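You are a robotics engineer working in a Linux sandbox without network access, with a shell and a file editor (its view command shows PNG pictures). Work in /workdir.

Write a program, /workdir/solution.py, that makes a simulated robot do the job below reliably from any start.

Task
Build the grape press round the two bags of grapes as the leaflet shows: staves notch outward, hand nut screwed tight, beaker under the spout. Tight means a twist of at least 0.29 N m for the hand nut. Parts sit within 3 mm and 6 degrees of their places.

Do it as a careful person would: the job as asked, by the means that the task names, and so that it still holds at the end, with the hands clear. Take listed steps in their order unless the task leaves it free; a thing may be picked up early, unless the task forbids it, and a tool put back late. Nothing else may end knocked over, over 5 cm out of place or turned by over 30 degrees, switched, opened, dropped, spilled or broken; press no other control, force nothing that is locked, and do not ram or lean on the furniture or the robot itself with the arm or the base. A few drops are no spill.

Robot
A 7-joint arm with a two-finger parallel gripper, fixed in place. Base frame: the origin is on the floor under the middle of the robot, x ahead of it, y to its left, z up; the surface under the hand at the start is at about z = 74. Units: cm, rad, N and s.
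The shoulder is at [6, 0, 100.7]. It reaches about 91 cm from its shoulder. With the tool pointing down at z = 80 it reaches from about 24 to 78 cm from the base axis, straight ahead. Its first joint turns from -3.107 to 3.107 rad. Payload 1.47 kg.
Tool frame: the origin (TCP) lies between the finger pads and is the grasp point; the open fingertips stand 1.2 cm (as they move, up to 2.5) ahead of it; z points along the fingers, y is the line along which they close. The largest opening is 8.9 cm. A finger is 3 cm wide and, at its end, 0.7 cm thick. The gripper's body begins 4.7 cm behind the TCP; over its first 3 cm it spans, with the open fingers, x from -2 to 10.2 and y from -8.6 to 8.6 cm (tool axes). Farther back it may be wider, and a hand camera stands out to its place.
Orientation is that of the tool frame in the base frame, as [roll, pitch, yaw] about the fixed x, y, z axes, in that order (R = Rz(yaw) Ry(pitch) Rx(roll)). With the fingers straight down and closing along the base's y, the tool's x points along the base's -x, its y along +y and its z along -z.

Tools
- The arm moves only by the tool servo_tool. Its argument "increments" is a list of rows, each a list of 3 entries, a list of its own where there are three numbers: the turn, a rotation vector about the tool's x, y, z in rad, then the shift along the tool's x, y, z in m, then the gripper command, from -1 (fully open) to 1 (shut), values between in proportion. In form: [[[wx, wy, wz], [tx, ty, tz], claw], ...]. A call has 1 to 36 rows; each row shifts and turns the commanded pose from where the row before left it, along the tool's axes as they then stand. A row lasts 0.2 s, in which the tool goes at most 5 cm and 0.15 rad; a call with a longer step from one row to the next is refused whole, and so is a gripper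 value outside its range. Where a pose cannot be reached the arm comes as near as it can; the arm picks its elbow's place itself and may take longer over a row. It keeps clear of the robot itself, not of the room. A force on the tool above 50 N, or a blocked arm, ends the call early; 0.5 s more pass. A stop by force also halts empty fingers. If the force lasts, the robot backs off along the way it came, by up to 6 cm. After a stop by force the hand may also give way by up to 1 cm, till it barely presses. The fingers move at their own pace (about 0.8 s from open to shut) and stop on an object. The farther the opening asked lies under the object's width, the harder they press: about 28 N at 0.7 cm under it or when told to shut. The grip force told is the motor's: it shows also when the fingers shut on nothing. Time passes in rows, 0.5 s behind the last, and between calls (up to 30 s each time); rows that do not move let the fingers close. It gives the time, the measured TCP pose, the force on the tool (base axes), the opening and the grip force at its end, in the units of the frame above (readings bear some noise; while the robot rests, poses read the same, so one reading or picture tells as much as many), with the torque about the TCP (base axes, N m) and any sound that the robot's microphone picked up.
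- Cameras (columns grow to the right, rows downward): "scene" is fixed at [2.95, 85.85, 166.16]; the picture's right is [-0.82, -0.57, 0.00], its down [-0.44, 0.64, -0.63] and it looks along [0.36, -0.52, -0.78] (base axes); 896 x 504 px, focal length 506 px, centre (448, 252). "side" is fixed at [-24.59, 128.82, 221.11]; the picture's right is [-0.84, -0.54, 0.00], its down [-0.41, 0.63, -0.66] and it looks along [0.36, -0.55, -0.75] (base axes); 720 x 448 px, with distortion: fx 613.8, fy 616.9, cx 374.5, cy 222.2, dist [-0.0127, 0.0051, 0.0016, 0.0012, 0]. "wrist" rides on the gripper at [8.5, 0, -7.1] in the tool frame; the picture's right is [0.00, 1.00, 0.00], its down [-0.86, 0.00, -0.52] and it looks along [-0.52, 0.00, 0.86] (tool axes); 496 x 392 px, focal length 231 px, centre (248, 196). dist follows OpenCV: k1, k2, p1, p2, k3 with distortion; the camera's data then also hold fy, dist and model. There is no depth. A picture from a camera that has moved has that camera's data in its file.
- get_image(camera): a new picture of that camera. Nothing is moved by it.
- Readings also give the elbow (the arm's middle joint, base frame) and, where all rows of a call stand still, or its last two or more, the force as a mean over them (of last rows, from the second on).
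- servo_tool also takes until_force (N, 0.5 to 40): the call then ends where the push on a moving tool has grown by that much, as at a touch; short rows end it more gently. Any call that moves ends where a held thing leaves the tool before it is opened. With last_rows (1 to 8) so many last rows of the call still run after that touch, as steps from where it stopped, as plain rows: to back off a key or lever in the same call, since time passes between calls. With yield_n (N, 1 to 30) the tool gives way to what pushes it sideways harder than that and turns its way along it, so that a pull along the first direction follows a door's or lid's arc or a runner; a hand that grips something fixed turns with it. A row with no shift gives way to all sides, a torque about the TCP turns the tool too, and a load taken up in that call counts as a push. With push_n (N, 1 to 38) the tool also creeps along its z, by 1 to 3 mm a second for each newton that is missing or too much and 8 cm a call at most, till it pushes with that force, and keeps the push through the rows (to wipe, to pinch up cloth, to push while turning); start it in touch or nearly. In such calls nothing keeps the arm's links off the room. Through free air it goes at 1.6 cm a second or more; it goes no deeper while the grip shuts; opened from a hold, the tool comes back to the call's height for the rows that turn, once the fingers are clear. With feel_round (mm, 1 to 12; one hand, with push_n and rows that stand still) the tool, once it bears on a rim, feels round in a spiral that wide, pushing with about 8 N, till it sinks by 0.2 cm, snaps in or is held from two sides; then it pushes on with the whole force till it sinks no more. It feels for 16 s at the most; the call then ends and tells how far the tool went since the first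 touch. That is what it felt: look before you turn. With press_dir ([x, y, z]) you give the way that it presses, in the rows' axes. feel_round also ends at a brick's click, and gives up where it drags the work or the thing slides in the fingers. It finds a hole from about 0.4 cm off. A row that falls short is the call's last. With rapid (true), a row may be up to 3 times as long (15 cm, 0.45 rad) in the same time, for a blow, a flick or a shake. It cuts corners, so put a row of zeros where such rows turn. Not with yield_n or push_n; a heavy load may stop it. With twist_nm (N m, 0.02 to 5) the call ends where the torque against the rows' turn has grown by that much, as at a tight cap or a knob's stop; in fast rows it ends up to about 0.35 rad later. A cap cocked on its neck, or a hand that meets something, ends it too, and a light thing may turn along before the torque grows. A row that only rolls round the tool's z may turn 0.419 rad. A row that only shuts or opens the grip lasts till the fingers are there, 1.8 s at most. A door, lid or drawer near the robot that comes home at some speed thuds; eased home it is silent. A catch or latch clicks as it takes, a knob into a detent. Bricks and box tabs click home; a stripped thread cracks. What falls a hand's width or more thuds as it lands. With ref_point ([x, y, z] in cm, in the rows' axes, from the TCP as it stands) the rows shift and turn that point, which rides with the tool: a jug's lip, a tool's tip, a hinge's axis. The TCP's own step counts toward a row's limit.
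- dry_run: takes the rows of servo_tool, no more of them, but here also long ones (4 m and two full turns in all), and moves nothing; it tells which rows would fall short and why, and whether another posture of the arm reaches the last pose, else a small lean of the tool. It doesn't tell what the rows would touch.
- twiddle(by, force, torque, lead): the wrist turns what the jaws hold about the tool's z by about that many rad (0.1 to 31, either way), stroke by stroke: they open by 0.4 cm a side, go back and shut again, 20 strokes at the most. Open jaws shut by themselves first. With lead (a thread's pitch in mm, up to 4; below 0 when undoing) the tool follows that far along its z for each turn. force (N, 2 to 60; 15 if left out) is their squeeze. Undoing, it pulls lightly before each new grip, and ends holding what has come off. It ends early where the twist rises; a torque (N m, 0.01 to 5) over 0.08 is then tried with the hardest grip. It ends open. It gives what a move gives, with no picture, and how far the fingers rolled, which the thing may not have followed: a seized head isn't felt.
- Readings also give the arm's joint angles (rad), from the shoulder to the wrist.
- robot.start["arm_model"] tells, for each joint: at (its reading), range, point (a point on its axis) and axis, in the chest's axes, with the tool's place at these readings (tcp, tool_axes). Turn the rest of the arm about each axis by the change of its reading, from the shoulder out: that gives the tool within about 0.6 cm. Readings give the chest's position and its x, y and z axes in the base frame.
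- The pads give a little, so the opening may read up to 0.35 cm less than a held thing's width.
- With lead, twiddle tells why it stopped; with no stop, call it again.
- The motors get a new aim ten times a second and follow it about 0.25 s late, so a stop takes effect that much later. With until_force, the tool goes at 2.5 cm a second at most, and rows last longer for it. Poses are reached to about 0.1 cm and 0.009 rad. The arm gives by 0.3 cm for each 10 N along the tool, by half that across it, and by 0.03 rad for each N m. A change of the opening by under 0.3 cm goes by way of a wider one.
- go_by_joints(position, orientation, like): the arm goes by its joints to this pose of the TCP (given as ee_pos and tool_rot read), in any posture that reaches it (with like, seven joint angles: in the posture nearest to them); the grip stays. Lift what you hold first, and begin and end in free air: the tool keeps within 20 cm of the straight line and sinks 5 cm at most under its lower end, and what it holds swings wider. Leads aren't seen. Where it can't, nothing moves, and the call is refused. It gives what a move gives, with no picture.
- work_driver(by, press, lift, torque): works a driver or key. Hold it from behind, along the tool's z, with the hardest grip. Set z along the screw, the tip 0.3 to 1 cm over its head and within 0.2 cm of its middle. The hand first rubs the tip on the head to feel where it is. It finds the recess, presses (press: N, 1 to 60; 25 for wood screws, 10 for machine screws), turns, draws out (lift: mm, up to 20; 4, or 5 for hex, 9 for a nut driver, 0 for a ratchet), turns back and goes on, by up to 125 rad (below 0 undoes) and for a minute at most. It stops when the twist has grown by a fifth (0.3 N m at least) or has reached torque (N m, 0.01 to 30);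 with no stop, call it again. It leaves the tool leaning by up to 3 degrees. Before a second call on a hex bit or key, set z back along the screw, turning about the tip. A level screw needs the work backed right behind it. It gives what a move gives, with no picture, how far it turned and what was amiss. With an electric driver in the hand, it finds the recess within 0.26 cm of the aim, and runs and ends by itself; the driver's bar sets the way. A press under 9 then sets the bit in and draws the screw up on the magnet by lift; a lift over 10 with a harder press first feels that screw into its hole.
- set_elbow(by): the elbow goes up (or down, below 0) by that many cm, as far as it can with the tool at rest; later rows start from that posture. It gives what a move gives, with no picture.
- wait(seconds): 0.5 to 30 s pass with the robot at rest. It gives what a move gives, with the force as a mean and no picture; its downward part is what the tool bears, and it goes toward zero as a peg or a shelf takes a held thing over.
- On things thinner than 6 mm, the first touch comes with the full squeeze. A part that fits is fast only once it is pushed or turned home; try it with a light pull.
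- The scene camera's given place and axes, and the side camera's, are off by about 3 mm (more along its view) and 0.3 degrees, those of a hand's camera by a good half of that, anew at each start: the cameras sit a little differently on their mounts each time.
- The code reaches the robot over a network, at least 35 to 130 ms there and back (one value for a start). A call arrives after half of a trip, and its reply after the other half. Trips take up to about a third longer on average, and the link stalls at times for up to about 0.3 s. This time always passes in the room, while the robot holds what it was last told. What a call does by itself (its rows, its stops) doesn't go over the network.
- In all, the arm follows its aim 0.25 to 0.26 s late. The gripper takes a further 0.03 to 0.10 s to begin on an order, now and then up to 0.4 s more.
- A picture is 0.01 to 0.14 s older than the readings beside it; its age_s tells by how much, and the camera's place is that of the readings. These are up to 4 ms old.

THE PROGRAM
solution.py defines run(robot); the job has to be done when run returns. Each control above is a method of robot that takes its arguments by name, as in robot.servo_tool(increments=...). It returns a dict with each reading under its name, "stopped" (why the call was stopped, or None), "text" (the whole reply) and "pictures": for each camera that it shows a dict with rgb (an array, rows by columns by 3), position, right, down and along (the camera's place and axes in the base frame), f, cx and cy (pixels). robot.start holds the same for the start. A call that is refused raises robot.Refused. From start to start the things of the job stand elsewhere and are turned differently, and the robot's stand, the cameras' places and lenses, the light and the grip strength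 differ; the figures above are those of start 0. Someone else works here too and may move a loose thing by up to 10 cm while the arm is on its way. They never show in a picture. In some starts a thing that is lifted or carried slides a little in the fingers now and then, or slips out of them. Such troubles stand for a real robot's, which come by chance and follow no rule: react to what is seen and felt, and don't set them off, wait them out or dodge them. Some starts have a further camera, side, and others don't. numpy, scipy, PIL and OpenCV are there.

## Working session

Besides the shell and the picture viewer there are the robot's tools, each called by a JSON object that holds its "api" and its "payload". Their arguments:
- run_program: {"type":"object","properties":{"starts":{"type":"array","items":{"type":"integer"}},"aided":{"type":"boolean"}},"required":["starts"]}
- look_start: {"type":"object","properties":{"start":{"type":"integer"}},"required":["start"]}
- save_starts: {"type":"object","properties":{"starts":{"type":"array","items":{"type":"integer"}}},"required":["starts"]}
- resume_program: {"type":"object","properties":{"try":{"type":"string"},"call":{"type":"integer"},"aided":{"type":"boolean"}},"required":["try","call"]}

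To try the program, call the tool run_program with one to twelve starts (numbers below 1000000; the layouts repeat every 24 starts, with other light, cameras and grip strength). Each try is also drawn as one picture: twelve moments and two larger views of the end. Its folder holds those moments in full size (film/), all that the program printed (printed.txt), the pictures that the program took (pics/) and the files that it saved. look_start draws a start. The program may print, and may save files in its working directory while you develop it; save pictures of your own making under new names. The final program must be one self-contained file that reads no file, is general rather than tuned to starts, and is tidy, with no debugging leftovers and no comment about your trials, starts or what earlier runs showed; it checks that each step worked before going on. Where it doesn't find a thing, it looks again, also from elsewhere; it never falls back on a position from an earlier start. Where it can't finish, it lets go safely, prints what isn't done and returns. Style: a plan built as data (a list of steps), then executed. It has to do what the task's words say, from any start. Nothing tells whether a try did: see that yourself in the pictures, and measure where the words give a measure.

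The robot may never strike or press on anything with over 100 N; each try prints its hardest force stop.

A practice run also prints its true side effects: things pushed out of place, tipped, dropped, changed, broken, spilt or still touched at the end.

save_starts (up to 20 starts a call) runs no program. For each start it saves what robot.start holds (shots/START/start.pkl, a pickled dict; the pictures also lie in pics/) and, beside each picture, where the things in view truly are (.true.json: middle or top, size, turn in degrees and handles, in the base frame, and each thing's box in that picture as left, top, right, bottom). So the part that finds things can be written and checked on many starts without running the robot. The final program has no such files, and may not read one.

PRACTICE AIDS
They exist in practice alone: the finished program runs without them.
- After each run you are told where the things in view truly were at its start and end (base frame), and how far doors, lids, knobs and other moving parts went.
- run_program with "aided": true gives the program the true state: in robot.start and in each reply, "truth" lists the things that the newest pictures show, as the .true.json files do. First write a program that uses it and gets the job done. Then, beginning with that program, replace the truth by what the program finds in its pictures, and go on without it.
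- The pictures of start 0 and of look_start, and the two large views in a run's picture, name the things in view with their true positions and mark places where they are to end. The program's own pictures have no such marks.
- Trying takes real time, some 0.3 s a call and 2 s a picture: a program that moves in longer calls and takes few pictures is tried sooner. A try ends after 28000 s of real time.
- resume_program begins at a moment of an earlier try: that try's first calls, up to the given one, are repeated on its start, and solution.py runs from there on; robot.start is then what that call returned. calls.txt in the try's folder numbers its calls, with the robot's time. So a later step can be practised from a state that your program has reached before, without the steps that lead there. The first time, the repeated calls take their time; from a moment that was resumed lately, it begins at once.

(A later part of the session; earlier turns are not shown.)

```bash
cd /workdir/dev/src; cat c_vision.py d_search.py dd_scene.py
```

```text
# ---------------------------------------------------------------- laying models over pictures


def camera_pose(picture):
    pose = shift(*picture["position"])
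    axes = np.array([picture["right"], picture["down"], picture["along"]]).T
    pose[:3, :3] = Rotation.from_matrix(axes).as_matrix()
    return pose


class View:
    """A picture with its camera. `hand` is the gripper as it stands in that picture."""

    def __init__(self, picture, pose, hand=None):
        self.rgb, self.pose, self.hand = picture["rgb"], pose, hand
        self.focal = picture["f"]
        self.centre = np.array([picture["cx"], picture["cy"]]) - 0.5
        self.size = np.array(self.rgb.shape[1::-1])
        self.smooth = cv2.GaussianBlur(np.float32(self.rgb), (0, 0), 0.6)
        tone = 24 * np.sqrt(self.smooth + 16)
        self.slope_x = cv2.Scharr(tone, cv2.CV_32F, 1, 0, scale=1 / 32)
        self.slope_y = cv2.Scharr(tone, cv2.CV_32F, 0, 1, scale=1 / 32)
        self.free = np.zeros(self.rgb.shape[:2], np.uint8)
        self.free[3:-3, 3:-3] = 1
        self.edge_maps = {}
        if hand:
            covered = self.cover(hand)
            self.free[cv2.dilate(covered, np.ones((7, 7), np.uint8)) > 0] = 0

    @property
    def eye(self):
        return self.pose[:3, 3]

    def project(self, points):
        local = (points - self.eye) @ self.pose[:3, :3]
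        return self.centre + self.focal * local[..., :2] / np.maximum(local[..., 2:], 0.05)

    def on_plane(self, pixels, height):
        """Where the rays of some pixels meet a level plane."""
        pixels = np.atleast_2d(pixels)
        rays = np.c_[(pixels - self.centre) / self.focal, np.ones(len(pixels))] @ self.pose[:3, :3].T
        return self.eye + rays * (height - self.eye[2]) / np.minimum(rays[:, 2:], -0.01)

    def cells(self, pixels):
        """Row and column of pixels, kept inside the picture."""
        whole = np.clip(pixels + 0.5, 0, self.size - 1).astype(np.int32)
        return whole[..., 1], whole[..., 0]

    def shows(self, points):
        return self.free[self.cells(self.project(points))] > 0

    def cover(self, body):
        """The mask of the pixels that a body covers."""
        mask = np.zeros(self.rgb.shape[:2], np.uint8)
        for solid in body.shape.solids:
            corners = moved(body.pose, solid)
            if ((corners - self.eye) @ self.pose[:3, 2]).min() > 1:
                cv2.fillConvexPoly(mask, cv2.convexHull(np.int32(np.round(self.project(corners)))), 1)
        return mask

    def unexplained(self, bodies):
        """The same view with the edges of some bodies blanked out, and all of the leaflet."""
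        view = copy(self)
        view.ridges, view.free, view.edge_maps = self.ridges, self.free.copy(), {}
        for body in bodies:
            shape = body.shape
            chosen = self.visible(shape, body.pose, bodies)
            ends = [self.project(moved(body.pose, (shape.points + side * shape.spans)[chosen])) for side in (-0.5, 0.5)]
            cv2.polylines(view.free, list(np.int32(np.round(np.stack(ends, axis=1)))), False, 0, 2)
            if shape is LEAFLET:
                view.free[self.cover(body) > sum(self.cover(other) for other in bodies if other is not body)] = 0
        return view

    def visible(self, shape, pose, others=()):
        """The numbers of a shape's edge points that this view should show."""
        chosen = shape.seen_from(moved(inv(pose), self.eye))
        chosen = chosen[self.shows(moved(pose, shape.points[chosen]))]
        sight = unit(pose[:3, 3] - self.eye)
        for other in others:
            aside = norm(np.cross(sight, other.pose[:3, 3] - self.eye))
            if aside < shape.radius + other.shape.radius:
                back = inv(other.pose)
                points = moved(back @ pose, shape.points[chosen])
                chosen = chosen[~other.shape.hides(points, moved(back, self.eye), -0.08)]
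        return chosen

    @cached_property
    def hues(self):
        """The logarithms of red and blue over green."""
        return np.log((self.smooth[..., ::2] + 8) / (self.smooth[..., 1:2] + 8))

    @cached_property
    def ridges(self):
        """For each of eight slants, how distinct (0 to 1) an edge of that slant is at each pixel."""
        layers = []
        for slant in np.arange(8) * pi / 8:
            nx, ny = float(-np.sin(slant)), float(np.cos(slant))
            slope = self.slope_x * nx + self.slope_y * ny
            layers.append(np.sqrt(cv2.transform(slope * slope, np.ones((1, 3)))))
        ridges = []
        for k, across in enumerate(layers):
            step = 2.5 * np.array([-np.sin(k * pi / 8), np.cos(k * pi / 8)])
            sides = [cv2.warpAffine(across, np.c_[np.eye(2), side * step], tuple(self.size)) for side in (-1, 1)]
            rise = np.maximum(across - np.maximum((sides[0] + sides[1]) / 2, 2 * layers[k - 4]), 0)
            ridges.append(np.uint8(255 * rise ** 2 / (rise ** 2 + 5.0 ** 2)) * self.free)
        return np.array(ridges)

    def edge_map(self, blur):
        """The ridges, spread over some pixels. It is zero only where the picture shows nothing."""
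        if blur not in self.edge_maps:
            layers = []
            for layer in self.ridges:
                best = np.maximum(layer, 1)
                for k in range(1, blur + 1):
                    layer = cv2.dilate(layer, cv2.getStructuringElement(k % 2, (3, 3)))
                    best = np.maximum(best, cv2.convertScaleAbs(layer, alpha=1 - (k / (blur + 0.7)) ** 2))
                layers.append(best * self.free)
            self.edge_maps[blur] = np.array(layers)
        return self.edge_maps[blur]

    def find_edges(self, points, spans, reach):
        """Seeks an edge within `reach` pixels across each stretch of a model's edge.

        Gives where it is, its normal, how distinct it is (0 to 1) and the stretch's length.
        """
        pixels = self.project(points)
        along = self.project(points + spans / 2) - self.project(points - spans / 2)
        normals = unit(along) @ [[0, 1], [-1, 0]]
        offsets = np.arange(-reach - 2.5, reach + 2.6, 0.5)
        grid = np.float32(pixels[:, None] + offsets[:, None] * normals[:, None])
        sx, sy = (cv2.remap(s, grid, None, cv2.INTER_CUBIC) for s in (self.slope_x, self.slope_y))
        nx, ny = np.float32(normals.T[:, :, None, None])
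        across, askew = norm(sx * nx + sy * ny, axis=2), norm(sx * ny - sy * nx, axis=2)
        peak, before, after = across[:, 5:-5], across[:, 4:-6], across[:, 6:-4]
        rise = peak - np.maximum(np.minimum(across[:, :-10], across[:, 10:]), 1.5 * askew[:, 5:-5])
        rise = np.maximum(rise, 0) * ((peak >= before) & (peak > after))
        quality = rise ** 2 / (rise ** 2 + 4.0 ** 2)
        merit = rise / (rise + 12) * np.exp(-0.5 * (offsets[5:-5] / (0.8 * reach)) ** 2)
        best = np.arange(len(points)), merit.argmax(axis=1)
        bend = np.maximum(2 * peak[best] - before[best] - after[best], 1e-6)
        offset = offsets[5:-5][best[1]] + np.clip(0.25 * (after[best] - before[best]) / bend, -0.25, 0.25)
        return pixels + offset[:, None] * normals, normals, quality[best], norm(along, axis=1)

    def misfit(self, points, found, normals):
        """How far points lie from their edges in pixels, and its slope as each point moves."""
        local = (points - self.eye) @ self.pose[:3, :3]
        depth = np.maximum(local[:, 2:], 0.05)
        slope = np.c_[normals, -np.sum(normals * local[:, :2] / depth, axis=1)] * self.focal / depth
        return np.sum((self.project(points) - found) * normals, axis=1), slope @ self.pose[:3, :3].T


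def slopes_in(frame, points, slope):
    """The slopes of a misfit as its points are shifted and turned along a frame's axes."""
    local = slope @ frame[:3, :3]
    return np.c_[local, np.cross(moved(inv(frame), points), local)]


def match_edges(view, shape, pose, chosen, reach):
    points = shape.points[chosen]
    found, normals, quality, length = view.find_edges(
        moved(pose, points), shape.spans[chosen] @ pose[:3, :3].T, reach)
    return points, found, normals, quality, np.minimum(length / 4, 1)


def fit(shape, pose, views, reaches=(5, 3, 2, 1.5), others=(), leeway=(1, 1, 1, 0.3, 0.3, 0.3),
        frame=None):
    """Moves a pose till the shape's edges lie on those of the pictures.

    `leeway` tells how far the pose may be off, along and about the axes of `frame`.
    """
    frame = shift(*pose[:3, 3]) if frame is None else frame
    first, in_frame, stiffness = frame, inv(frame) @ pose, np.diag(1 / np.square(leeway))
    for reach in reaches:
        chosen = [(view, view.visible(shape, pose, others)) for view in views]
        matches = [(view, *match_edges(view, shape, pose, c, reach)) for view, c in chosen if len(c)]
        for spread in (0.6 * reach, 0.4 * reach, 0.3 * reach):
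            normal, pull = stiffness.copy(), stiffness @ unscrew(inv(first) @ frame)
            for view, points, found, normals, quality, share in matches:
                points = moved(pose, points)
                error, slope = view.misfit(points, found, normals)
                rows = slopes_in(frame, points, slope)
                weight = quality * share / (1 + (error / spread) ** 2) ** 2 / (0.5 * reach) ** 2
                normal += rows.T @ (rows * weight[:, None])
                pull += rows.T @ (weight * error)
            frame = frame @ screw(-np.linalg.solve(normal, pull))
            pose = frame @ in_frame
    return pose


def borne_out(shape, pose, views, others):
    """For each view, the normals and lengths of a shape's visible edges, and how well (0 to 1) each shows."""
    for view in views:
        chosen = view.visible(shape, pose, others)
        if len(chosen):
            points, found, normals, quality, share = match_edges(view, shape, pose, chosen, 2)
            error = view.misfit(moved(pose, points), found, normals)[0]
            blur = np.hypot(0.9, 0.06 * view.focal / norm(pose[:3, 3] - view.eye))
            yield normals, share, quality * np.exp(-0.5 * (error / blur) ** 2)


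def support(shape, pose, views, others=()):
    """The share of the shape's visible edges that the pictures bear out, all slants counting alike."""
    borne, total = 0.0, 1.0
    for normals, share, shown in borne_out(shape, pose, views, others):
        borne += abs(np.linalg.det(normals.T * share * shown @ normals)) ** 0.5
        total += abs(np.linalg.det(normals.T * share @ normals)) ** 0.5
    return borne / total


def evidence(shape, pose, views, others):
    """A score to tell like poses apart: edges that show count for a pose, missing ones against it."""
    return sum(share @ (shown - 0.4) for _, share, shown in borne_out(shape, pose, views, others))


# ---------------------------------------------------------------- searching pictures for a shape


@cache
def sketches(shape):
    """For each line of sight, both ends of some short stretches of the edges that show."""
    table = []
    for sight in SIGHTS:
        seen = shape.seen_from(shape.middle + 35 * sight)
        seen = seen if len(seen) else np.arange(len(shape.points))
        run = np.cumsum(norm(np.cross(shape.spans[seen], sight), axis=1))
        seen = seen[np.searchsorted(run, (np.arange(48) + 0.5) / 48 * run[-1])]
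        table.append(np.vstack([shape.points[seen], shape.points[seen] + 0.2 * unit(shape.spans[seen])]))
    return np.float32(table).swapaxes(1, 2).copy()


def likeness(shape, poses, views, blur):
    """A quick score for many poses: how well edges within `blur` pixels match their sketches."""
    score, count = np.zeros(len(poses)), np.zeros(len(poses))
    middles = poses[:, :3, :3] @ shape.middle + poses[:, :3, 3]
    for view in views:
        shown = np.flatnonzero(view.shows(middles) & (norm(middles - view.eye, axis=1) < 0.26 * view.focal))
        for first in range(0, len(shown), 4000):
            some = shown[first:first + 4000]
            local = np.float32(inv(view.pose) @ poses[some])
            sight = np.einsum("ni,nij->nj", view.eye - middles[some], poses[some, :3, :3])
            ends = local[:, :3, :3] @ sketches(shape)[(sight @ SIGHTS.T).argmax(axis=1)] + local[:, :3, 3:]
            u, v = (ends[:, k] / ends[:, 2] * view.focal + float(view.centre[k] + 0.5) for k in (0, 1))
            slant = np.int32(np.arctan2(v[:, 48:] - v[:, :48], u[:, 48:] - u[:, :48]) * (8 / pi) + 8.5) & 7
            found = view.edge_map(blur)[slant, np.int32(np.clip(v[:, :48], 0, view.size[1] - 1)),
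                                        np.int32(np.clip(u[:, :48], 0, view.size[0] - 1))]
            score[some] += found.sum(axis=1) / 255
            count[some] += np.count_nonzero(found, axis=1)
    return score / (count + 12)


def scatter(spots, rests, yaws):
    """All poses made of a spot, a way to rest and a turn about the upright."""
    stances = np.array([turn(z=yaw) @ rest for rest in rests for yaw in yaws])
    poses = np.tile(stances, (len(spots), 1, 1))
    poses[:, :3, 3] += np.repeat(spots, len(stances), axis=0)
    return poses


def leaders(shape, poses, scores, count, spacing):
    """The best poses that differ from each other."""
    order = np.argsort(-scores)[:3000]
    marks = poses[order, :3, :3] @ np.array([shape.low, shape.high]).T + poses[order, :3, 3:]
    marks, chosen = marks.reshape(-1, 6), []
    while len(order) and len(chosen) < count:
        chosen.append(order[0])
        far = norm(marks - marks[0], axis=1) > spacing
        order, marks = order[far], marks[far]
    return poses[chosen]


def search(shape, poses, views, count=6, blur=5, stray=(0.5, 0.5, 0.4, 0.1, 0.1, 0.1)):
    """Picks the likeliest of some rough poses and betters each by trying others around it."""
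    random = np.random.default_rng(0)
    poses = leaders(shape, poses, likeness(shape, poses, views, blur), 6 * count, 2.5)
    for size, blur in ((1, blur), (0.7, 3), (0.45, 2), (0.3, 2)):
        six = random.normal(size=(len(poses), 70, 6)) * stray * size
        six[:, 0] = 0
        tries = np.repeat(poses[:, None], 70, axis=1)
        spins = Rotation.from_rotvec(six[..., 3:].reshape(-1, 3)).as_matrix().reshape(-1, 70, 3, 3)
        turned = spins @ tries[..., :3, :3]
        tries[..., :3, 3] += six[..., :3] + (tries[..., :3, :3] - turned) @ shape.middle
        tries[..., :3, :3] = turned
        scores = likeness(shape, tries.reshape(-1, 4, 4), views, blur).reshape(-1, 70)
        poses = tries[np.arange(len(poses)), scores.argmax(axis=1)]
    return leaders(shape, poses, scores.max(axis=1), count, 2.0)


def lattice(middle, half, step, heights=(TABLE,)):
    steps = np.arange(-half, half + step / 2, step)
    return np.array([(middle[0] + x, middle[1] + y, z) for x, y, z in product(steps, steps, heights)])


def red_patch(view):
    """Where the largest red patch lies at the height of the press's bowl, and its area in cm2."""
    red, green, blue = np.moveaxis(view.smooth, 2, 0)
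    mask = np.uint8((red > 1.9 * green + 10) & (red > 1.6 * blue) & (green < 1.4 * blue + 12)) * view.free
    mask = cv2.morphologyEx(mask, cv2.MORPH_CLOSE, np.ones((7, 7), np.uint8))
    count, _, stats, middles = cv2.connectedComponentsWithStats(mask)
    if count < 2:
        return None, 0
    largest = 1 + stats[1:, 4].argmax()
    place = view.on_plane(middles[largest], TABLE + 7.5)[0]
    return place, stats[largest, 4] * (norm(place - view.eye) / view.focal) ** 2


def calibrate(shape, pose, views):
    """Fits a standing shape's pose together with how the hand camera sits on its mount."""
    stiffness = 1 / np.square([1, 1, 0.01, 3e-4, 3e-4, 0.3] + [0.2] * 3 + [0.004] * 3)
    total = np.zeros(12)
    for reach in (4, 3, 3, 2, 2, 1.5, 1.5, 1, 1, 1):
        normal, pull = np.diag(stiffness), stiffness * total
        for view in views:
            points, found, normals, quality, share = match_edges(view, shape, pose, view.visible(shape, pose), reach)
            points = moved(pose, points)
            error, slope = view.misfit(points, found, normals)
            rows = np.c_[slopes_in(pose, points, slope), -slopes_in(view.pose, points, slope)]
            weight = quality * share / (1 + (2 * error / reach) ** 2)
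            normal += rows.T @ (rows * weight[:, None])
            pull += rows.T @ (weight * error)
        step = -np.linalg.solve(normal, pull)
        total += step
        pose = pose @ screw(step[:6])
        for view in views:
            view.pose = view.pose @ screw(step[6:])
    return pose


# ---------------------------------------------------------------- what stands where

STANDING = (1, 1, 0.005, 3e-4, 3e-4, 0.3)
LIFT = ((0, 0, 4),)
NUDGES = np.array([shift(*nudge) for nudge in product(np.linspace(-1, 1, 13), repeat=3)])


class Part(Body):
    """A part of the press. It is `doubted` while it may have moved since it was last looked at.

    `lead` is the evidence gathered for the way round that it lies, `gripped` its pose in the tool frame when picked.
    """

    def __init__(self, kind, pose):
        super().__init__(kind.shape, pose)
        self.kind, self.doubted, self.tight, self.gripped = kind, False, False, None
        self.lead = 6 * (pose[2, 2] > 0.9)


class Seat(Body):
    """A place for a part of some kind, with the way of offsets that leads there and the empty hand's way out."""

    def __init__(self, kind, pose, way):
        super().__init__(kind.shape, pose)
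        self.kind, self.way = kind, np.array(way, float)
        self.way_out = [*self.way[self.way[:, 2] > 4], *LIFT]


def probes(kind, poses):
    """For many poses, a dozen points inside the part."""
    return (poses[:, :3, :3] @ kind.shape.core[:12].T).swapaxes(1, 2) + poses[:, None, :3, 3]


def buried(kind, poses, others):
    """For many poses, the share of the part that would be inside other bodies."""
    points = probes(kind, poses).reshape(-1, 3)
    inside = np.zeros(len(points), bool)
    for body in others:
        local = moved(inv(body.pose), points)
        near = ((local > body.shape.low) & (local < body.shape.high)).all(axis=1)
        inside[near] |= body.shape.distance(local[near]) < 0
    return inside.reshape(len(poses), -1).mean(axis=1)


def tint(kind, poses, views):
    """For many poses, the share of the part that would have its colour in the pictures."""
    points = probes(kind, poses)
    good, count = np.zeros(len(poses)), np.zeros(len(poses))
    for view in views:
        cells = view.cells(view.project(points))
        fits = norm((view.hues - np.float32(kind.hue[:2])) / np.float32(kind.hue[2:]), axis=2) < 1
        good += (fits * view.free)[cells].sum(axis=1)
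        count += view.free[cells].sum(axis=1)
    return good / (count + 1)


class Scene:
    """The press, the things around it and the parts, as last seen.

    `shunned` are the tool poses where the hand had no luck, `phantoms` the parts that proved not to be there.
    """

    def __init__(self, press):
        self.press = press
        self.fixtures = {PRESS: Body(PRESS, press)}
        self.parts, self.seats, self.pockets, self.shunned, self.phantoms = [], [], [], [], []

    def bodies(self, *left_out):
        return [body for body in (*self.fixtures.values(), *self.parts) if body not in left_out]

    def room(self, points):
        """How far points are from the walls and the table."""
        x, y, z = np.moveaxis(moved(inv(self.press), points), -1, 0)
        return np.minimum(np.minimum(SIDE_WALL - x, BACK_WALL - y), z)

    def clearance(self, body, others, enough=1.0):
        return gap(body, others, min(enough, self.room(moved(body.pose, body.shape.corners)).min()))

    def ground(self, points):
        """The height of the table or the board under each point."""
        points = np.c_[points[:, :2], np.full(len(points), TABLE + BOARD / 2)]
        on_board = [body.shape.distance(moved(inv(body.pose), points)) < 0 for body in self.fixtures.values()]
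        return TABLE + BOARD * np.any(on_board, axis=0)

    def spots(self, step=1.0):
        """Places all over the bench where a part could lie."""
        spots = moved(self.press, list(product(np.arange(-56, SIDE_WALL, step),
                                               np.arange(BENCH_FRONT - 1, 30, step), [0])))
        spots[:, 2] = self.ground(spots)
        return spots

    def perches(self, spots):
        """Points over some spots where the middle of a part may be that leans or lies on something."""
        points = np.vstack([spots + [0, 0, z] for z in np.arange(1, 23)])
        near = np.min([body.shape.distance(moved(inv(body.pose), points)) for body in self.bodies()], axis=0)
        return points[(near > 0.1) & (near < 3.2)]

    def seat_near(self, part):
        """The seat that a part is in or just above, if there is one."""
        return next((seat for seat in self.seats + self.pockets
                     if seat.kind is part.kind and norm((part.middle - seat.middle) * [1, 1, 0.3]) < 1), None)

    def in_sight(self, part, eye):
        """Which of some points in a part nothing hides from an eye."""
        points = moved(part.pose, part.shape.core[:30])
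        hidden = [body.shape.hides(moved(inv(body.pose), points), moved(inv(body.pose), eye), 0)
                  for body in self.bodies(part)]
        return points[~np.any(hidden, axis=0)]

    def stirred(self, part, views):
        """Whether the views show a part's place well, and the part seems to have moved."""
        others = self.bodies(part)
        views = [view for view in views
                 if norm(view.eye - part.middle) < 34 and view.shows(self.in_sight(part, view.eye)).sum() > 20]
        if len(views) < 2:
            return False
        pose = fit(part.shape, part.pose, views, others=others)
        old, new = (support(part.shape, each, views, others) for each in (part.pose, pose))
        return new < 0.3 or (new > 1.8 * old and np.dot(apart(pose, part.pose), [1, 2]) > 0.5)

    def find_fixture(self, shape, side, views, reach=15):
        """Seeks the rack, the tray or the leaflet on its side of the press."""
        yaws = bearing(self.press[:, 0]) + np.arange(-0.7, 0.71, 0.05)
        poses = scatter(lattice(moved(self.press, [*side, 0]), reach, 1), [np.eye(4)], yaws)
        others = [self.fixtures[PRESS]]
        poses = [fit(shape, pose, views, others=others, leeway=STANDING)
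                 for pose in search(shape, poses, views, 4, stray=(0.4, 0.4, 0, 0, 0, 0.03))]
        scores = [support(shape, pose, views, others) for pose in poses]
        if max(scores) > 0.35:
            self.fixtures[shape] = Body(shape, poses[np.argmax(scores)])

    def trust(self, kind, pose, views, others):
        """How well edges and colour bear a part out."""
        return support(kind.shape, pose, views, others) * min(1, 0.3 + 1.4 * tint(kind, pose[None], views)[0])

    def settle(self, kind, pose, views, others, reaches=(4, 3, 2, 1.5)):
        """Fits a part's pose, flat on the ground if the pictures allow it. Gives it with its trust."""
        pose = fit(kind.shape, pose, views, reaches, others)
        trust = self.trust(kind, pose, views, others)
        flat = pose[:3, :3] @ kind.nearest_down(pose)
        middle = moved(pose, kind.shape.middle)
        laid = shift(*middle) @ turn(*np.cross(flat, [0, 0, -1])) @ shift(*-middle) @ pose
        drop = self.ground(moved(pose, kind.shape.core[:40])).max() - Body(kind.shape, laid).lowest
        if flat[2] < -0.975 and abs(drop) < 0.5:
            laid = fit(kind.shape, shift(z=drop) @ laid, views, (2, 1.5), others, STANDING)
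            laid_trust = self.trust(kind, laid, views, others)
            if laid_trust > 0.93 * trust:
                return laid, laid_trust
        return pose, trust

    def examine(self, part, views):
        """Fits a part's pose anew, and makes sure that it is not just a lookalike. Gives its trust."""
        kind, others, seat = part.kind, self.bodies(part), self.seat_near(part)
        rough = self.settle(kind, part.pose, views, others, (6, 4, 3, 2, 1.5))[0]
        nudged = np.vstack([NUDGES @ rough, NUDGES @ part.pose])
        starts = [kind.nearest_twin(seat.pose, part.pose)] if seat else []
        starts += [rough, *leaders(kind.shape, nudged, likeness(kind.shape, nudged, views, 2), 4, 0.4)]
        fits = [self.settle(kind, pose, views, others, (3, 2, 1.5)) for pose in starts]
        pose = max(fits, key=lambda pair: pair[1] * (1.08 if pair is fits[0] else 1))[0]
        poses = [pose] + [self.settle(kind, pose @ move, views, others)[0] for move in kind.alike]
        scores = [evidence(kind.shape, pose, views, others)
                  + part.lead * (apart(kind.nearest_twin(pose, part.pose), part.pose)[1] < 0.7) for pose in poses]
        part.pose, part.lead = poses[np.argmax(scores)], min(np.ptp(sorted(scores)[-2:]), 10)
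        return self.trust(kind, part.pose, views, others)

    def plausible(self, part):
        """Whether a new part would rest on something and go through nothing."""
        others = self.bodies()
        return abs(self.clearance(part, others)) < 0.5 and buried(part.kind, part.pose[None], others)[0] < 0.2

    def candidates(self, kind, spots, rests, views):
        """The likeliest poses for a part of a kind that rests in some ways at some spots."""
        poses, scores = [], []
        for rest in rests:
            count = 24 * (1 + (kind is HOOP))
            yaws = np.arange(count // (kind.folds if rest[2, 2] > 0.999 else 1)) * 2 * pi / count
            likely = spots if kind is HOOP else spots[tint(kind, scatter(spots, [rest], [0]), views) > 0.2]
            tries = scatter(likely, [rest], yaws)
            score = likeness(kind.shape, tries, views, 4)
            best = np.argsort(-score)[:1500]
            if len(best):
                poses.append(tries[best])
                scores.append(score[best] * np.minimum(1, 0.3 + 1.2 * tint(kind, tries[best], views))
                              * np.clip(1.2 - 2 * buried(kind, tries[best], self.bodies()), 0, 1))
        if not poses:
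            return []
        return search(kind.shape, leaders(kind.shape, np.vstack(poses), np.hstack(scores), 60, 2), views, 10, 4)

    def find_parts(self, wanted, spots, perches, views):
        """Seeks parts of the wanted kinds: upright, then fallen, then on other things. Adds and gives them."""
        wanted, found, seen = list(wanted), [], []
        for stage, least in enumerate((0.52, 0.52, 0.36)):
            others = self.bodies()
            blanked = [view.unexplained(others) for view in views if wanted]
            for kind in dict.fromkeys(wanted):
                places, rests = [(spots, kind.rests[:1]), (spots, kind.tipped), (perches, kind.slants)][stage]
                poses = [seat.pose for seat in self.seats + self.pockets if seat.kind is kind and self.plausible(seat)]
                for pose in (*poses, *self.candidates(kind, places, rests, blanked)):
                    seen.append(Part(kind, self.settle(kind, pose, views, others, (3, 2, 1.5))[0]))
            trusts = {part: self.belief(part, views, blanked) for part in seen if part.kind in wanted}
            for part in sorted(trusts, key=trusts.get, reverse=True):
                if trusts[part] > least and part.kind in wanted and self.plausible(part):
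                    wanted.remove(part.kind)
                    found.append(part)
                    self.parts.append(part)
        return found

    def belief(self, part, views, blanked):
        """The trust in a new part. It is less if it has fallen, or was a phantom before."""
        trust = np.mean([self.trust(part.kind, part.pose, each, self.bodies()) for each in (views, blanked)])
        fooled = sum(other.kind is part.kind and norm(other.middle - part.middle) < 1 for other in self.phantoms)
        return trust * (1 if part.pose[2, 2] > 0.7 else 0.9) * 0.85 ** fooled

    def find_staves(self, views):
        """Notes the rack's pockets, and adds the staves that stand in them."""
        self.pockets = [Seat(STAVE, self.fixtures[RACK].pose @ shift(x, y, BOARD), ((0, 0, 4.5), (0, 0, 2.7)))
                        for x, y in product((9.3, 3.1, -3.1, -9.3), (-3.1, 3.1))]
        self.parts += [Part(STAVE, pocket.pose) for pocket in self.pockets if any(
            self.trust(STAVE, pocket.pose @ turn(z=side), views, self.bodies()) > 0.26 for side in (0, pi))]
```

```bash
cd /workdir/dev/src; cat e_arm.py f_plan.py
```

```text
# ---------------------------------------------------------------- the arm

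class Trouble(Exception):
    """A step did not work out."""


class Arm:
    """The robot's readings, its kinematics and its plain moves."""

    def __init__(self, robot):
        self.robot = robot
        model = robot.start["arm_model"]
        chest = shift(*robot.start["chest position"])
        chest[:3, :3] = np.transpose(robot.start["chest axes"])
        self.rest, self.limits = np.array(model["at"]), np.array(model["range"])
        self.pivots = moved(chest, model["point"])
        self.axes = unit(np.array(model["axis"]) @ chest[:3, :3].T)
        self.rest_pose = shift(*moved(chest, model["tcp"]))
        self.rest_pose[:3, :3] = Rotation.from_matrix(
            chest[:3, :3] @ np.transpose(model["tool_axes"])).as_matrix()
        self.shoulder = self.pivots[1]
        self.note(robot.start)
        self.aim = self.before = self.pose
        self.widest = max(self.opening, 8.8)
        self.claw = -1.0

    def note(self, reply):
        self.pose = shift(*reply["ee_pos"])
        self.pose[:3, :3] = Rotation.from_euler("xyz", reply["tool_rot"]).as_matrix()
        self.joints = np.array(reply["joint angles"])
        self.opening, self.force = reply["opening"], np.array(reply["ft_force"])
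        self.reply = reply
        return reply

    def hand(self, pose=None, opening=None):
        opening = self.opening if opening is None else opening
        return Body(hand_shape(round(opening, 1)), self.pose if pose is None else pose)

    def forward(self, joints):
        """The tool poses for rows of joint angles, with each joint's pivot and axis."""
        chain, pivots, axes = np.tile(np.eye(4), (len(joints), 1, 1)), [], []
        for pivot, axis, angles in zip(self.pivots, self.axes, (joints - self.rest).T):
            pivots.append(chain[:, :3, :3] @ pivot + chain[:, :3, 3])
            axes.append(chain[:, :3, :3] @ axis)
            link = np.tile(np.eye(4), (len(joints), 1, 1))
            link[:, :3, :3] = Rotation.from_rotvec(np.outer(angles, axis)).as_matrix()
            link[:, :3, 3] = pivot - link[:, :3, :3] @ pivot
            chain = chain @ link
        return chain @ self.rest_pose, np.stack(pivots, axis=1), np.stack(axes, axis=1)

    def solve(self, poses):
        """The joint angles of tool poses with the elbow up, and which poses are in easy reach."""
        poses = np.reshape(poses, (-1, 4, 4))
        joints = np.tile([0, 0.2, 0, 1.9, 0, 1.0, 0], (len(poses), 1))
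        joints[:, 0] = bearing((poses[:, :3, 3] - 25 * poses[:, :3, 2] - self.shoulder).T)
        joints[:, 6] = wrap(joints[:, 0] - bearing(poses[:, :3, 1].T) - pi / 2)
        busy = np.arange(len(poses))
        for _ in range(16):
            reached, pivots, axes = self.forward(joints[busy])
            twist = Rotation.from_matrix(poses[busy, :3, :3] @ reached[:, :3, :3].swapaxes(1, 2))
            error = np.c_[(poses[busy, :3, 3] - reached[:, :3, 3]) / 30, twist.as_rotvec()]
            rows = np.dstack([np.cross(axes, reached[:, None, :3, 3] - pivots) / 30, axes])
            rows[:, 2] = 0
            step = np.linalg.solve(rows @ rows.swapaxes(1, 2) + 1e-3 * np.eye(7), rows @ error[..., None])[..., 0]
            joints[busy] += step / np.maximum(1, np.abs(step).max(axis=1, keepdims=True) / 0.5)
            busy = busy[np.abs(error).max(axis=1) > 1e-3]
            if not len(busy):
                break
        joints = wrap(joints - [0, 0, 0, 1.5, 0, 0, 0]) + [0, 0, 0, 1.5, 0, 0, 0]
        spare = np.array([0.1, 0.1, 0.1, 0.02, 0.1, 0.1, 0.06])
        easy = ((joints > self.limits[:, 0] + spare) & (joints < self.limits[:, 1] - spare)).all(axis=1)
        easy &= (joints[:, 3] > 0.62) & (joints[:, 5] > 0.15) & (np.abs(joints[:, 4]) < 1.9)
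        easy[busy] = False
        return joints, easy

    def stretch(self, poses):
        """About how far the wrist is from the shoulder, and how far the last joint is turned."""
        flange = poses[..., :3, 3] - 24.7 * poses[..., :3, 2] - self.shoulder
        x, y, z = np.moveaxis(np.einsum("...i,...ij->...j", flange, poses[..., :3, :3]), -1, 0)
        return np.hypot(np.hypot(x, y) - 7.6, z), np.abs(np.arctan2(y, x))

    def links(self, joints):
        """Balls along the forearm and the wrist."""
        elbow, wrist, flange = self.forward(joints[None])[1][0, [3, 4, 6]]
        return [Body(BALL, shift(*point)) for point in (*np.linspace(elbow, wrist, 6), (wrist + flange) / 2)]

    def call(self, tool, **arguments):
        """Runs one of the robot's controls. Gives why it was stopped, if it was."""
        self.before = self.pose
        try:
            return self.note(getattr(self.robot, tool)(**arguments))["stopped"]
        except self.robot.Refused as refusal:
            raise Trouble(f"the robot refused: {refusal}") from refusal

    def jump(self, pose):
        """Goes to a pose by the joints or, if the robot finds no such way, along it in straight pieces."""
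        joints = self.solve(pose)[0][0]
        try:
            stopped = self.call("go_by_joints", position=pose[:3, 3].tolist(), like=joints.tolist(),
                                orientation=Rotation.from_matrix(pose[:3, :3]).as_euler("xyz").tolist())
        except Trouble:
            path = np.linspace(self.joints, joints, int(np.abs(joints - self.joints).max() / 0.3) + 2)[1:]
            return next(filter(None, map(self.glide, [*self.forward(path)[0][:-1], pose])), None)
        self.aim = self.pose if stopped else pose
        return stopped

    def glide(self, pose, step=2.0, **options):
        """Goes straight to a pose in steps of that many cm."""
        six = unscrew(inv(self.aim) @ pose)
        count = min(36, int(max(norm(six[:3]) / step, norm(six[3:]) / min(0.12, 0.1 * step))) + 1)
        rows = [[(six[3:] / count).tolist(),
                 (six[:3] @ turn(*six[3:] * i / count)[:3, :3] / count / 100).tolist(), self.claw]
                for i in range(count)]
        stopped = self.call("servo_tool", increments=rows, **options)
        if stopped:
            gone, scale = unscrew(inv(self.aim) @ self.pose), np.repeat([1, 100], 3)
            pose = self.aim @ screw(six * np.clip(gone * scale @ six / (six * scale @ six + 1e-9), 0, 1))
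        self.aim = pose if apart(self.pose, pose)[0] < 0.6 else self.pose
        return stopped

    def grip(self, opening):
        self.claw = float(np.clip(1 - 2 * opening / self.widest, -1, 1))
        return self.call("servo_tool", increments=[[[0, 0, 0], [0, 0, 0], self.claw]] * 3)


# ---------------------------------------------------------------- choosing grips and routes

CRUISE = TABLE + 8.5


def waypoints(way, step=1.5):
    """Points along a way that ends at the origin, from its end outward."""
    corners = np.array([*way, (0, 0, 0)], float)[::-1]
    return np.vstack([np.linspace(a, b, int(norm(b - a) / step) + 1, endpoint=False)
                      for a, b in zip(corners, corners[1:])] + [corners[-1]])


def escape(scene, part, fixed):
    """The way to lift a part: straight up or, from under something fixed, first aside."""
    least = min(gap(part, fixed), 0) - 0.15

    def free(way, margin):
        above = [np.add(way[0], (0, 0, z)) for z in range(0, 14, 2)]
        return (all(gap(part.shifted(offset), fixed) > least for offset in waypoints(way, 0.7))
                and all(gap(part.shifted(offset), fixed) > margin for offset in above))

    outward = bearing(part.middle - scene.press[:3, 3])
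    asides = [circle(reach, 1, outward + swing)[0] for reach in (2, 4, 6, 9) for swing in (0, 0.8, -0.8, 1.6, -1.6, pi)]
    ways = (((*aside, 4), (*aside, 0.3)) for aside in asides)
    return LIFT if free(LIFT, least) else next((way for way in ways if free(way, 0.8)), LIFT)


class Holds:
    """What it costs to hold a part at a seat, for each of its twins and grips.

    The hand has to be free along the seat's way. To pick the part up it also comes in along its fingers.
    A part that is `held` at some width has one grip only, and that may be a closer fit.
    """

    def __init__(self, arm, scene, part, seat, picking=True, held=None, ignored=()):
        self.arm, self.scene, self.picking, self.margin = arm, scene, picking, -0.08 if held else 0.1
        self.seat, self.others = seat, scene.bodies(part, *ignored)
        offsets = np.vstack([waypoints(seat.way), waypoints(seat.way_out)])
        self.offsets = np.unique(offsets[:, ::-1], axis=0)[:, ::-1]
        self.grips, self.widths, self.grip_cost = part.kind.grips
        self.touchy = self.others if held else [seat, *self.others]
        if held:
            self.grips, self.widths, self.grip_cost = inv(part.pose)[None], np.array([held]), np.zeros(1)
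        self.poses = seat.pose @ part.kind.twins
        tools = self.poses[:, None] @ self.grips
        reach, roll = arm.stretch(tools)
        lean = np.arccos(np.clip(-tools[..., 2, 2], -1, 1))
        self.cost = (0.5 * lean + lean ** 2 + 2 * np.abs(tools[..., 2, 1]) + 0.03 * roll ** 2
                     + 0.15 * np.maximum(reach - 60, 0) + 2 * np.maximum(roll - 2.6, 0))
        for tool in scene.shunned:
            self.cost += 1.5 * np.exp(-np.sum(((tools - tool) * [2, 2, 2, 0.5]) ** 2, axis=(2, 3)))
        self.cost[(reach > 65) | (lean > 1.35)] = np.inf
        for width in set(self.widths):
            some = np.isfinite(self.cost) & (self.widths == width)
            heights = tools[some][:, 2, :3] @ arm.hand(opening=width).shape.corners.T
            floor = min(seat.lowest, TABLE + BOARD)
            self.cost[some] += np.where(heights.min(axis=1) + tools[some][:, 2, 3] > floor + self.margin - 0.1, 0, np.inf)
        self.least = self.cost.min(axis=0)
        self.openings = np.zeros(self.cost.shape)

    def clearance(self, tool, opening, stations):
        """The least room that the hand has at some stations. Less is needed below than beside it."""
        if self.scene.clearance(self.arm.hand(tool, opening), self.touchy, 0.1) < self.margin - 0.05:
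            return -1
        least = 0.3
        for station in stations:
            if least > self.margin:
                least = self.scene.clearance(self.arm.hand(shift(z=0.2) @ station, opening), self.others, least)
        return least

    def check(self, grip):
        """Looks closely at a grip's cheapest twin and corrects its cost. Tells if that was done before."""
        at = self.cost[:, grip].argmin(), grip
        if self.openings[at]:
            return True
        tool, width = self.poses[at[0]] @ self.grips[grip], self.widths[grip]
        along = [shift(*offset) @ tool for offset in self.offsets]
        inward = [tool @ shift(z=-back) for back in (0, 1.5, 3, 4.5)] if self.picking else []
        self.openings[at] = width + 0.3
        least = self.clearance(tool, self.openings[at], along + [shift(z=z) @ along[-1] for z in (2.5, 5)])
        if least > self.margin and self.picking:
            for spare in (1.6, 1.0, 0.6):
                self.openings[at] = min(width + spare, self.arm.widest)
                room = self.clearance(tool, self.openings[at], inward + [shift(z=z) @ inward[-1] for z in (2.5, 5)])
                if room > 0.15:
                    break
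                self.cost[at] += 0.3
            least = min(least, room)
        if least > self.margin and self.in_reach([tool, along[-1], *inward[-1:]]):
            self.cost[at] += 4 * (0.3 - least) - 0.1
        else:
            self.cost[at] = np.inf
        self.least[grip] = self.cost[:, grip].min()
        return False

    def in_reach(self, tools):
        joints, easy = self.arm.solve(tools)
        return easy.all() and all(self.scene.clearance(ball, self.others) > 0.9 for ball in self.arm.links(joints[0]))

    def hold(self, grip):
        """The tool pose, the part's pose and the fingers' opening for a checked grip."""
        twin = self.cost[:, grip].argmin()
        return self.poses[twin] @ self.grips[grip], self.poses[twin], self.openings[twin, grip]


def shared_grip(start, end):
    """The number of the cheapest grip that serves at both poses, if there is one."""
    while True:
        costs = start.grip_cost + start.least + end.least
        grip = costs.argmin()
        if np.isinf(costs[grip]):
            return None
        if end.check(grip) and start.check(grip):
            return grip


def free_spots(arm, scene, part, near):
    """The roomiest level places within easy reach where a part may be put down near a point."""
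    spots, others = scene.spots(2), scene.bodies(part)
    x, y, _ = moved(inv(scene.press), spots).T
    radius = max(part.shape.high - part.shape.middle)
    room = np.min([y - BENCH_FRONT - 4, SIDE_WALL - 10 - x, x + 42, np.hypot(x - 13, y) - 6], axis=0)
    for body in others:
        points = moved(body.pose, body.shape.frame)
        points = points[isinstance(body, Part) | (points[:, 2] > TABLE + BOARD + 0.3), :2]
        if len(points):
            room = np.minimum(room, KDTree(points).query(spots[:, :2])[0])
        room[body.shape.distance(moved(inv(body.pose), spots + [0, 0, 1.5])) < 0] = 0
        room[norm(spots - body.middle, axis=1) < 6] = 0
    even = np.all([scene.ground(spots + [*aside, 0]) == spots[:, 2] for aside in circle(3.5, 12)], axis=0)
    costs = (0.04 * norm(spots - near, axis=1) + 0.5 * np.maximum(radius + 7 - room, 0)
             + 0.3 * np.maximum(np.abs(norm((spots - arm.shoulder)[:, :2], axis=1) - 48) - 10, 0))
    order = np.argsort(costs)
    spots, chosen = spots[order[(even & (room > 0.8 * radius))[order]]], []
    while len(spots) and len(chosen) < 4:
        chosen.append(spots[0])
        spots = spots[norm(spots - spots[0], axis=1) > 8]
    return chosen


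def parking(arm, scene, part, near, rests):
    """Seats near a point where a part may be put down. Staves may go into the rack."""
    others = [other for other in scene.parts if other is not part]
    strays = [other for other in others if not scene.seat_near(other)]
    for pocket in sorted(scene.pockets, key=lambda pocket: norm(pocket.middle - near)):
        if part.kind is STAVE and gap(pocket, others) > 0.5 and gap(pocket, strays, 4) > 3:
            for side in (0, pi):
                yield Seat(STAVE, pocket.pose @ turn(z=side), pocket.way)
    first = np.random.uniform(0, pi / 4)
    for rest, spot, yaw in product(rests, free_spots(arm, scene, part, near), np.arange(8) * pi / 4):
        if yaw < 2 * pi / part.kind.folds or abs(rest[2, 2]) < 0.999:
            seat = Seat(part.kind, shift(*spot) @ turn(z=first + yaw) @ rest, ((0, 0, 5), (0, 0, 3)))
            if (np.ptp(scene.ground(moved(seat.pose, seat.shape.corners))) == 0
                    and gap(seat.shifted((0, 0, 1)), scene.bodies(part)) > 0.9):
                yield seat


def stopover(arm, scene, part, start, end):
    """The first of the places where a part must be gripped anew on its way, and the grip that takes it there."""
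    stops = [start, end] + [Holds(arm, scene, part, seat)
                            for seat in parking(arm, scene, part, part.middle, part.kind.rests)]
    links, checked, changed = np.zeros((len(stops), len(stops))), {}, range(len(stops))
    while True:
        least = np.array([stop.least for stop in stops])
        for k in changed:
            links[k] = links[:, k] = 5 + (start.grip_cost + least[k] + least).min(axis=1)
        costs, onward = dijkstra(links, indices=1, return_predecessors=True)
        if np.isinf(costs[0]):
            return None
        changed = [0]
        while changed[-1] != 1:
            changed.append(onward[changed[-1]])
        legs = [leg for leg in zip(changed, changed[1:]) if leg not in checked]
        if not legs:
            return stops[changed[1]], shared_grip(start, stops[changed[1]])
        for a, b in legs:
            checked[a, b] = shared_grip(stops[a], stops[b])


def elsewhere(arm, scene, part, start, held=None):
    """The first free place to which some grip takes a part, and that grip. At worst it topples there."""
    kind, pose = part.kind, arm.pose @ part.pose if held else part.pose
    toppling = [kind.resting(share * kind.nearest_down(pose) - pose[2, :3]) for share in (2.5, 1, 0.4, 0)]
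    for seat in parking(arm, scene, part, pose[:3, 3], kind.rests + toppling):
        there = Holds(arm, scene, part, seat, False, held)
        grip = shared_grip(start or there, there)
        if grip is not None:
            return there, grip
    return None


def stroke_through(arm, scene, part, tool, ahead):
    """The tool poses at which the shut fingertips begin and end a push through a pose, and what it gains."""
    others, length = scene.bodies(part), 0

    def free(pose, bodies):
        return scene.clearance(arm.hand(pose, 0), bodies, 0.2) > 0.15

    def openness(place):
        too_far = max(0, norm((place - arm.shoulder)[:2]) - 64)
        return gap(Body(BALL, shift(*place + [0, 0, 11])), others, 3) - too_far

    while free(tool, others) and not free(tool, [part]):
        tool = shift(*-ahead) @ tool
    first = shift(*-0.6 * ahead) @ tool
    inward = [first @ shift(z=-back) for back in (0, 1.5, 3, 4.5)]
    if not all(free(pose, [part, *others]) for pose in (tool, *inward)):
        return None
    while length < 10 and free(shift(*(length + 1) * ahead) @ tool, others):
        there = part.shifted(length * ahead + [0, 0, 0.4])
        if scene.clearance(there, others) < 0 or moved(inv(scene.press), there.middle)[1] < BENCH_FRONT + 6:
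            break
        length += 1
    last = shift(*length * ahead) @ tool
    if length < 3 or not arm.solve([*inward, last])[1].all():
        return None
    return first, last, openness(part.middle + length * ahead) - openness(part.middle)


def stroke(arm, scene, part):
    """Of many pushes that get a part into the open, a good one near its middle: its first and last tool pose."""
    random, strokes = np.random.default_rng(), {}
    for _ in range(5000):
        ahead = level(circle(1, 1, random.uniform(0, 2 * pi)), 0)[0]
        aside = part.pose[:3, :3] @ (random.choice(part.shape.core) - part.shape.middle)
        stance = turn(*random.normal(0, 0.55, 2)) @ turn(z=random.uniform(0, 2 * pi)) @ DOWN
        tips = part.middle + aside + [0, 0, np.abs(stance[2, :2]) @ [1.5, 0.7] - 0.15]
        push = stroke_through(arm, scene, part, shift(*tips) @ stance @ shift(z=-fingertip(0)), ahead)
        if push:
            strokes[push[2] - 0.5 * abs(np.cross(aside, ahead)[2]) - aside[2] - 2 * stance[2, 2]] = push[:2]
        if len(strokes) > 40:
            break
    if not strokes:
        raise Trouble(f"the hand cannot get at the {part.kind.name}")
    return strokes[max(strokes)]


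def laden(arm, pose, load):
    """The hand and its load at a tool pose."""
    return [arm.hand(pose)] + [Body(part.shape, pose @ part.pose) for part in load]


def raised(arm, pose, load, height):
    """As a list, the pose within reach that has hand and load above a height, unless they are there already."""
    rise = height - min(body.lowest for body in laden(arm, pose, load))
    if rise < 0.5:
        return []
    inward = unit((arm.shoulder - pose[:3, 3]) * [1, 1, 0])
    tries = np.array([shift(*(inward * pull + [0, 0, rise])) @ pose for pull in (0, 2, 4, 7, 10, 14, 18, -5, -10)])
    return list(tries[arm.solve(tries)[1]][:1])


def route(arm, scene, goal, load):
    """Poses that lead the hand and its load to a goal by the joints, no higher than need be."""
    others = scene.bodies()

    def survey(joints):
        pose = arm.forward(joints[None])[0][0]
        bodies = laden(arm, pose, load)
        room = min(scene.clearance(body, others, 2) for body in bodies + arm.links(joints))
        return pose, room, min(body.lowest for body in bodies)

    def clear(stops):
        ends, rooms, heights = zip(*map(survey, stops[[0, -1]]))
        for a, b in zip(stops, stops[1:]):
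            for joints in np.linspace(a, b, int(np.abs(b - a) @ [25, 25, 15, 20, 12, 12, 4]) + 3)[1:]:
                pose, room, height = survey(joints)
                gone, ahead = (np.dot(apart(pose, end), [0.2, 1.6]) - 0.2 for end in ends)
                if room < min(1.8, gone + min(rooms[0], 0), ahead) or height < min(CRUISE, *heights) - 0.6:
                    return False
        return True

    for height in CRUISE + np.array([0, 4, 8, 12, 15, 19, 24, 30]):
        poses = raised(arm, arm.pose, load, height) + raised(arm, goal, load, height) + [goal]
        joints, easy = arm.solve(poses)
        if easy.all() and clear(np.vstack([arm.joints, joints])):
            return poses
    return None


def viewpoints(arm, mount, target, distance, side, slant):
    """Tool poses that show a target from about that side and slant, the best first."""
    wish = np.array([-np.sin(slant) * np.cos(side), -np.sin(slant) * np.sin(side), -np.cos(slant)])
    outward = bearing(target - arm.shoulder)
    poses, costs = [], []
    for roll, lean, swing, ahead, far in product(np.arange(16) * pi / 8, (-0.25, 0, 0.25, 0.5, 0.75),
                                                 (-0.3, 0, 0.3), (0.45, 0.2), (1, 1.3)):
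        pose = turn(z=outward) @ turn(swing, -lean, 0) @ turn(z=roll) @ DOWN
        sight = pose[:3, :3] @ [-np.sin(ahead), 0, np.cos(ahead)]
        poses.append(shift(*(target - sight * distance * far - pose[:3, :3] @ mount[:3, 3])) @ pose)
        costs.append(3 * norm(sight - wish) + 0.6 * np.hypot(lean, swing) + 2 * far)
    joints, easy = arm.solve(poses)
    order = np.argsort(costs + 0.05 * np.abs(joints - arm.joints).max(axis=1))
    return np.array(poses)[order[easy[order]]]
```

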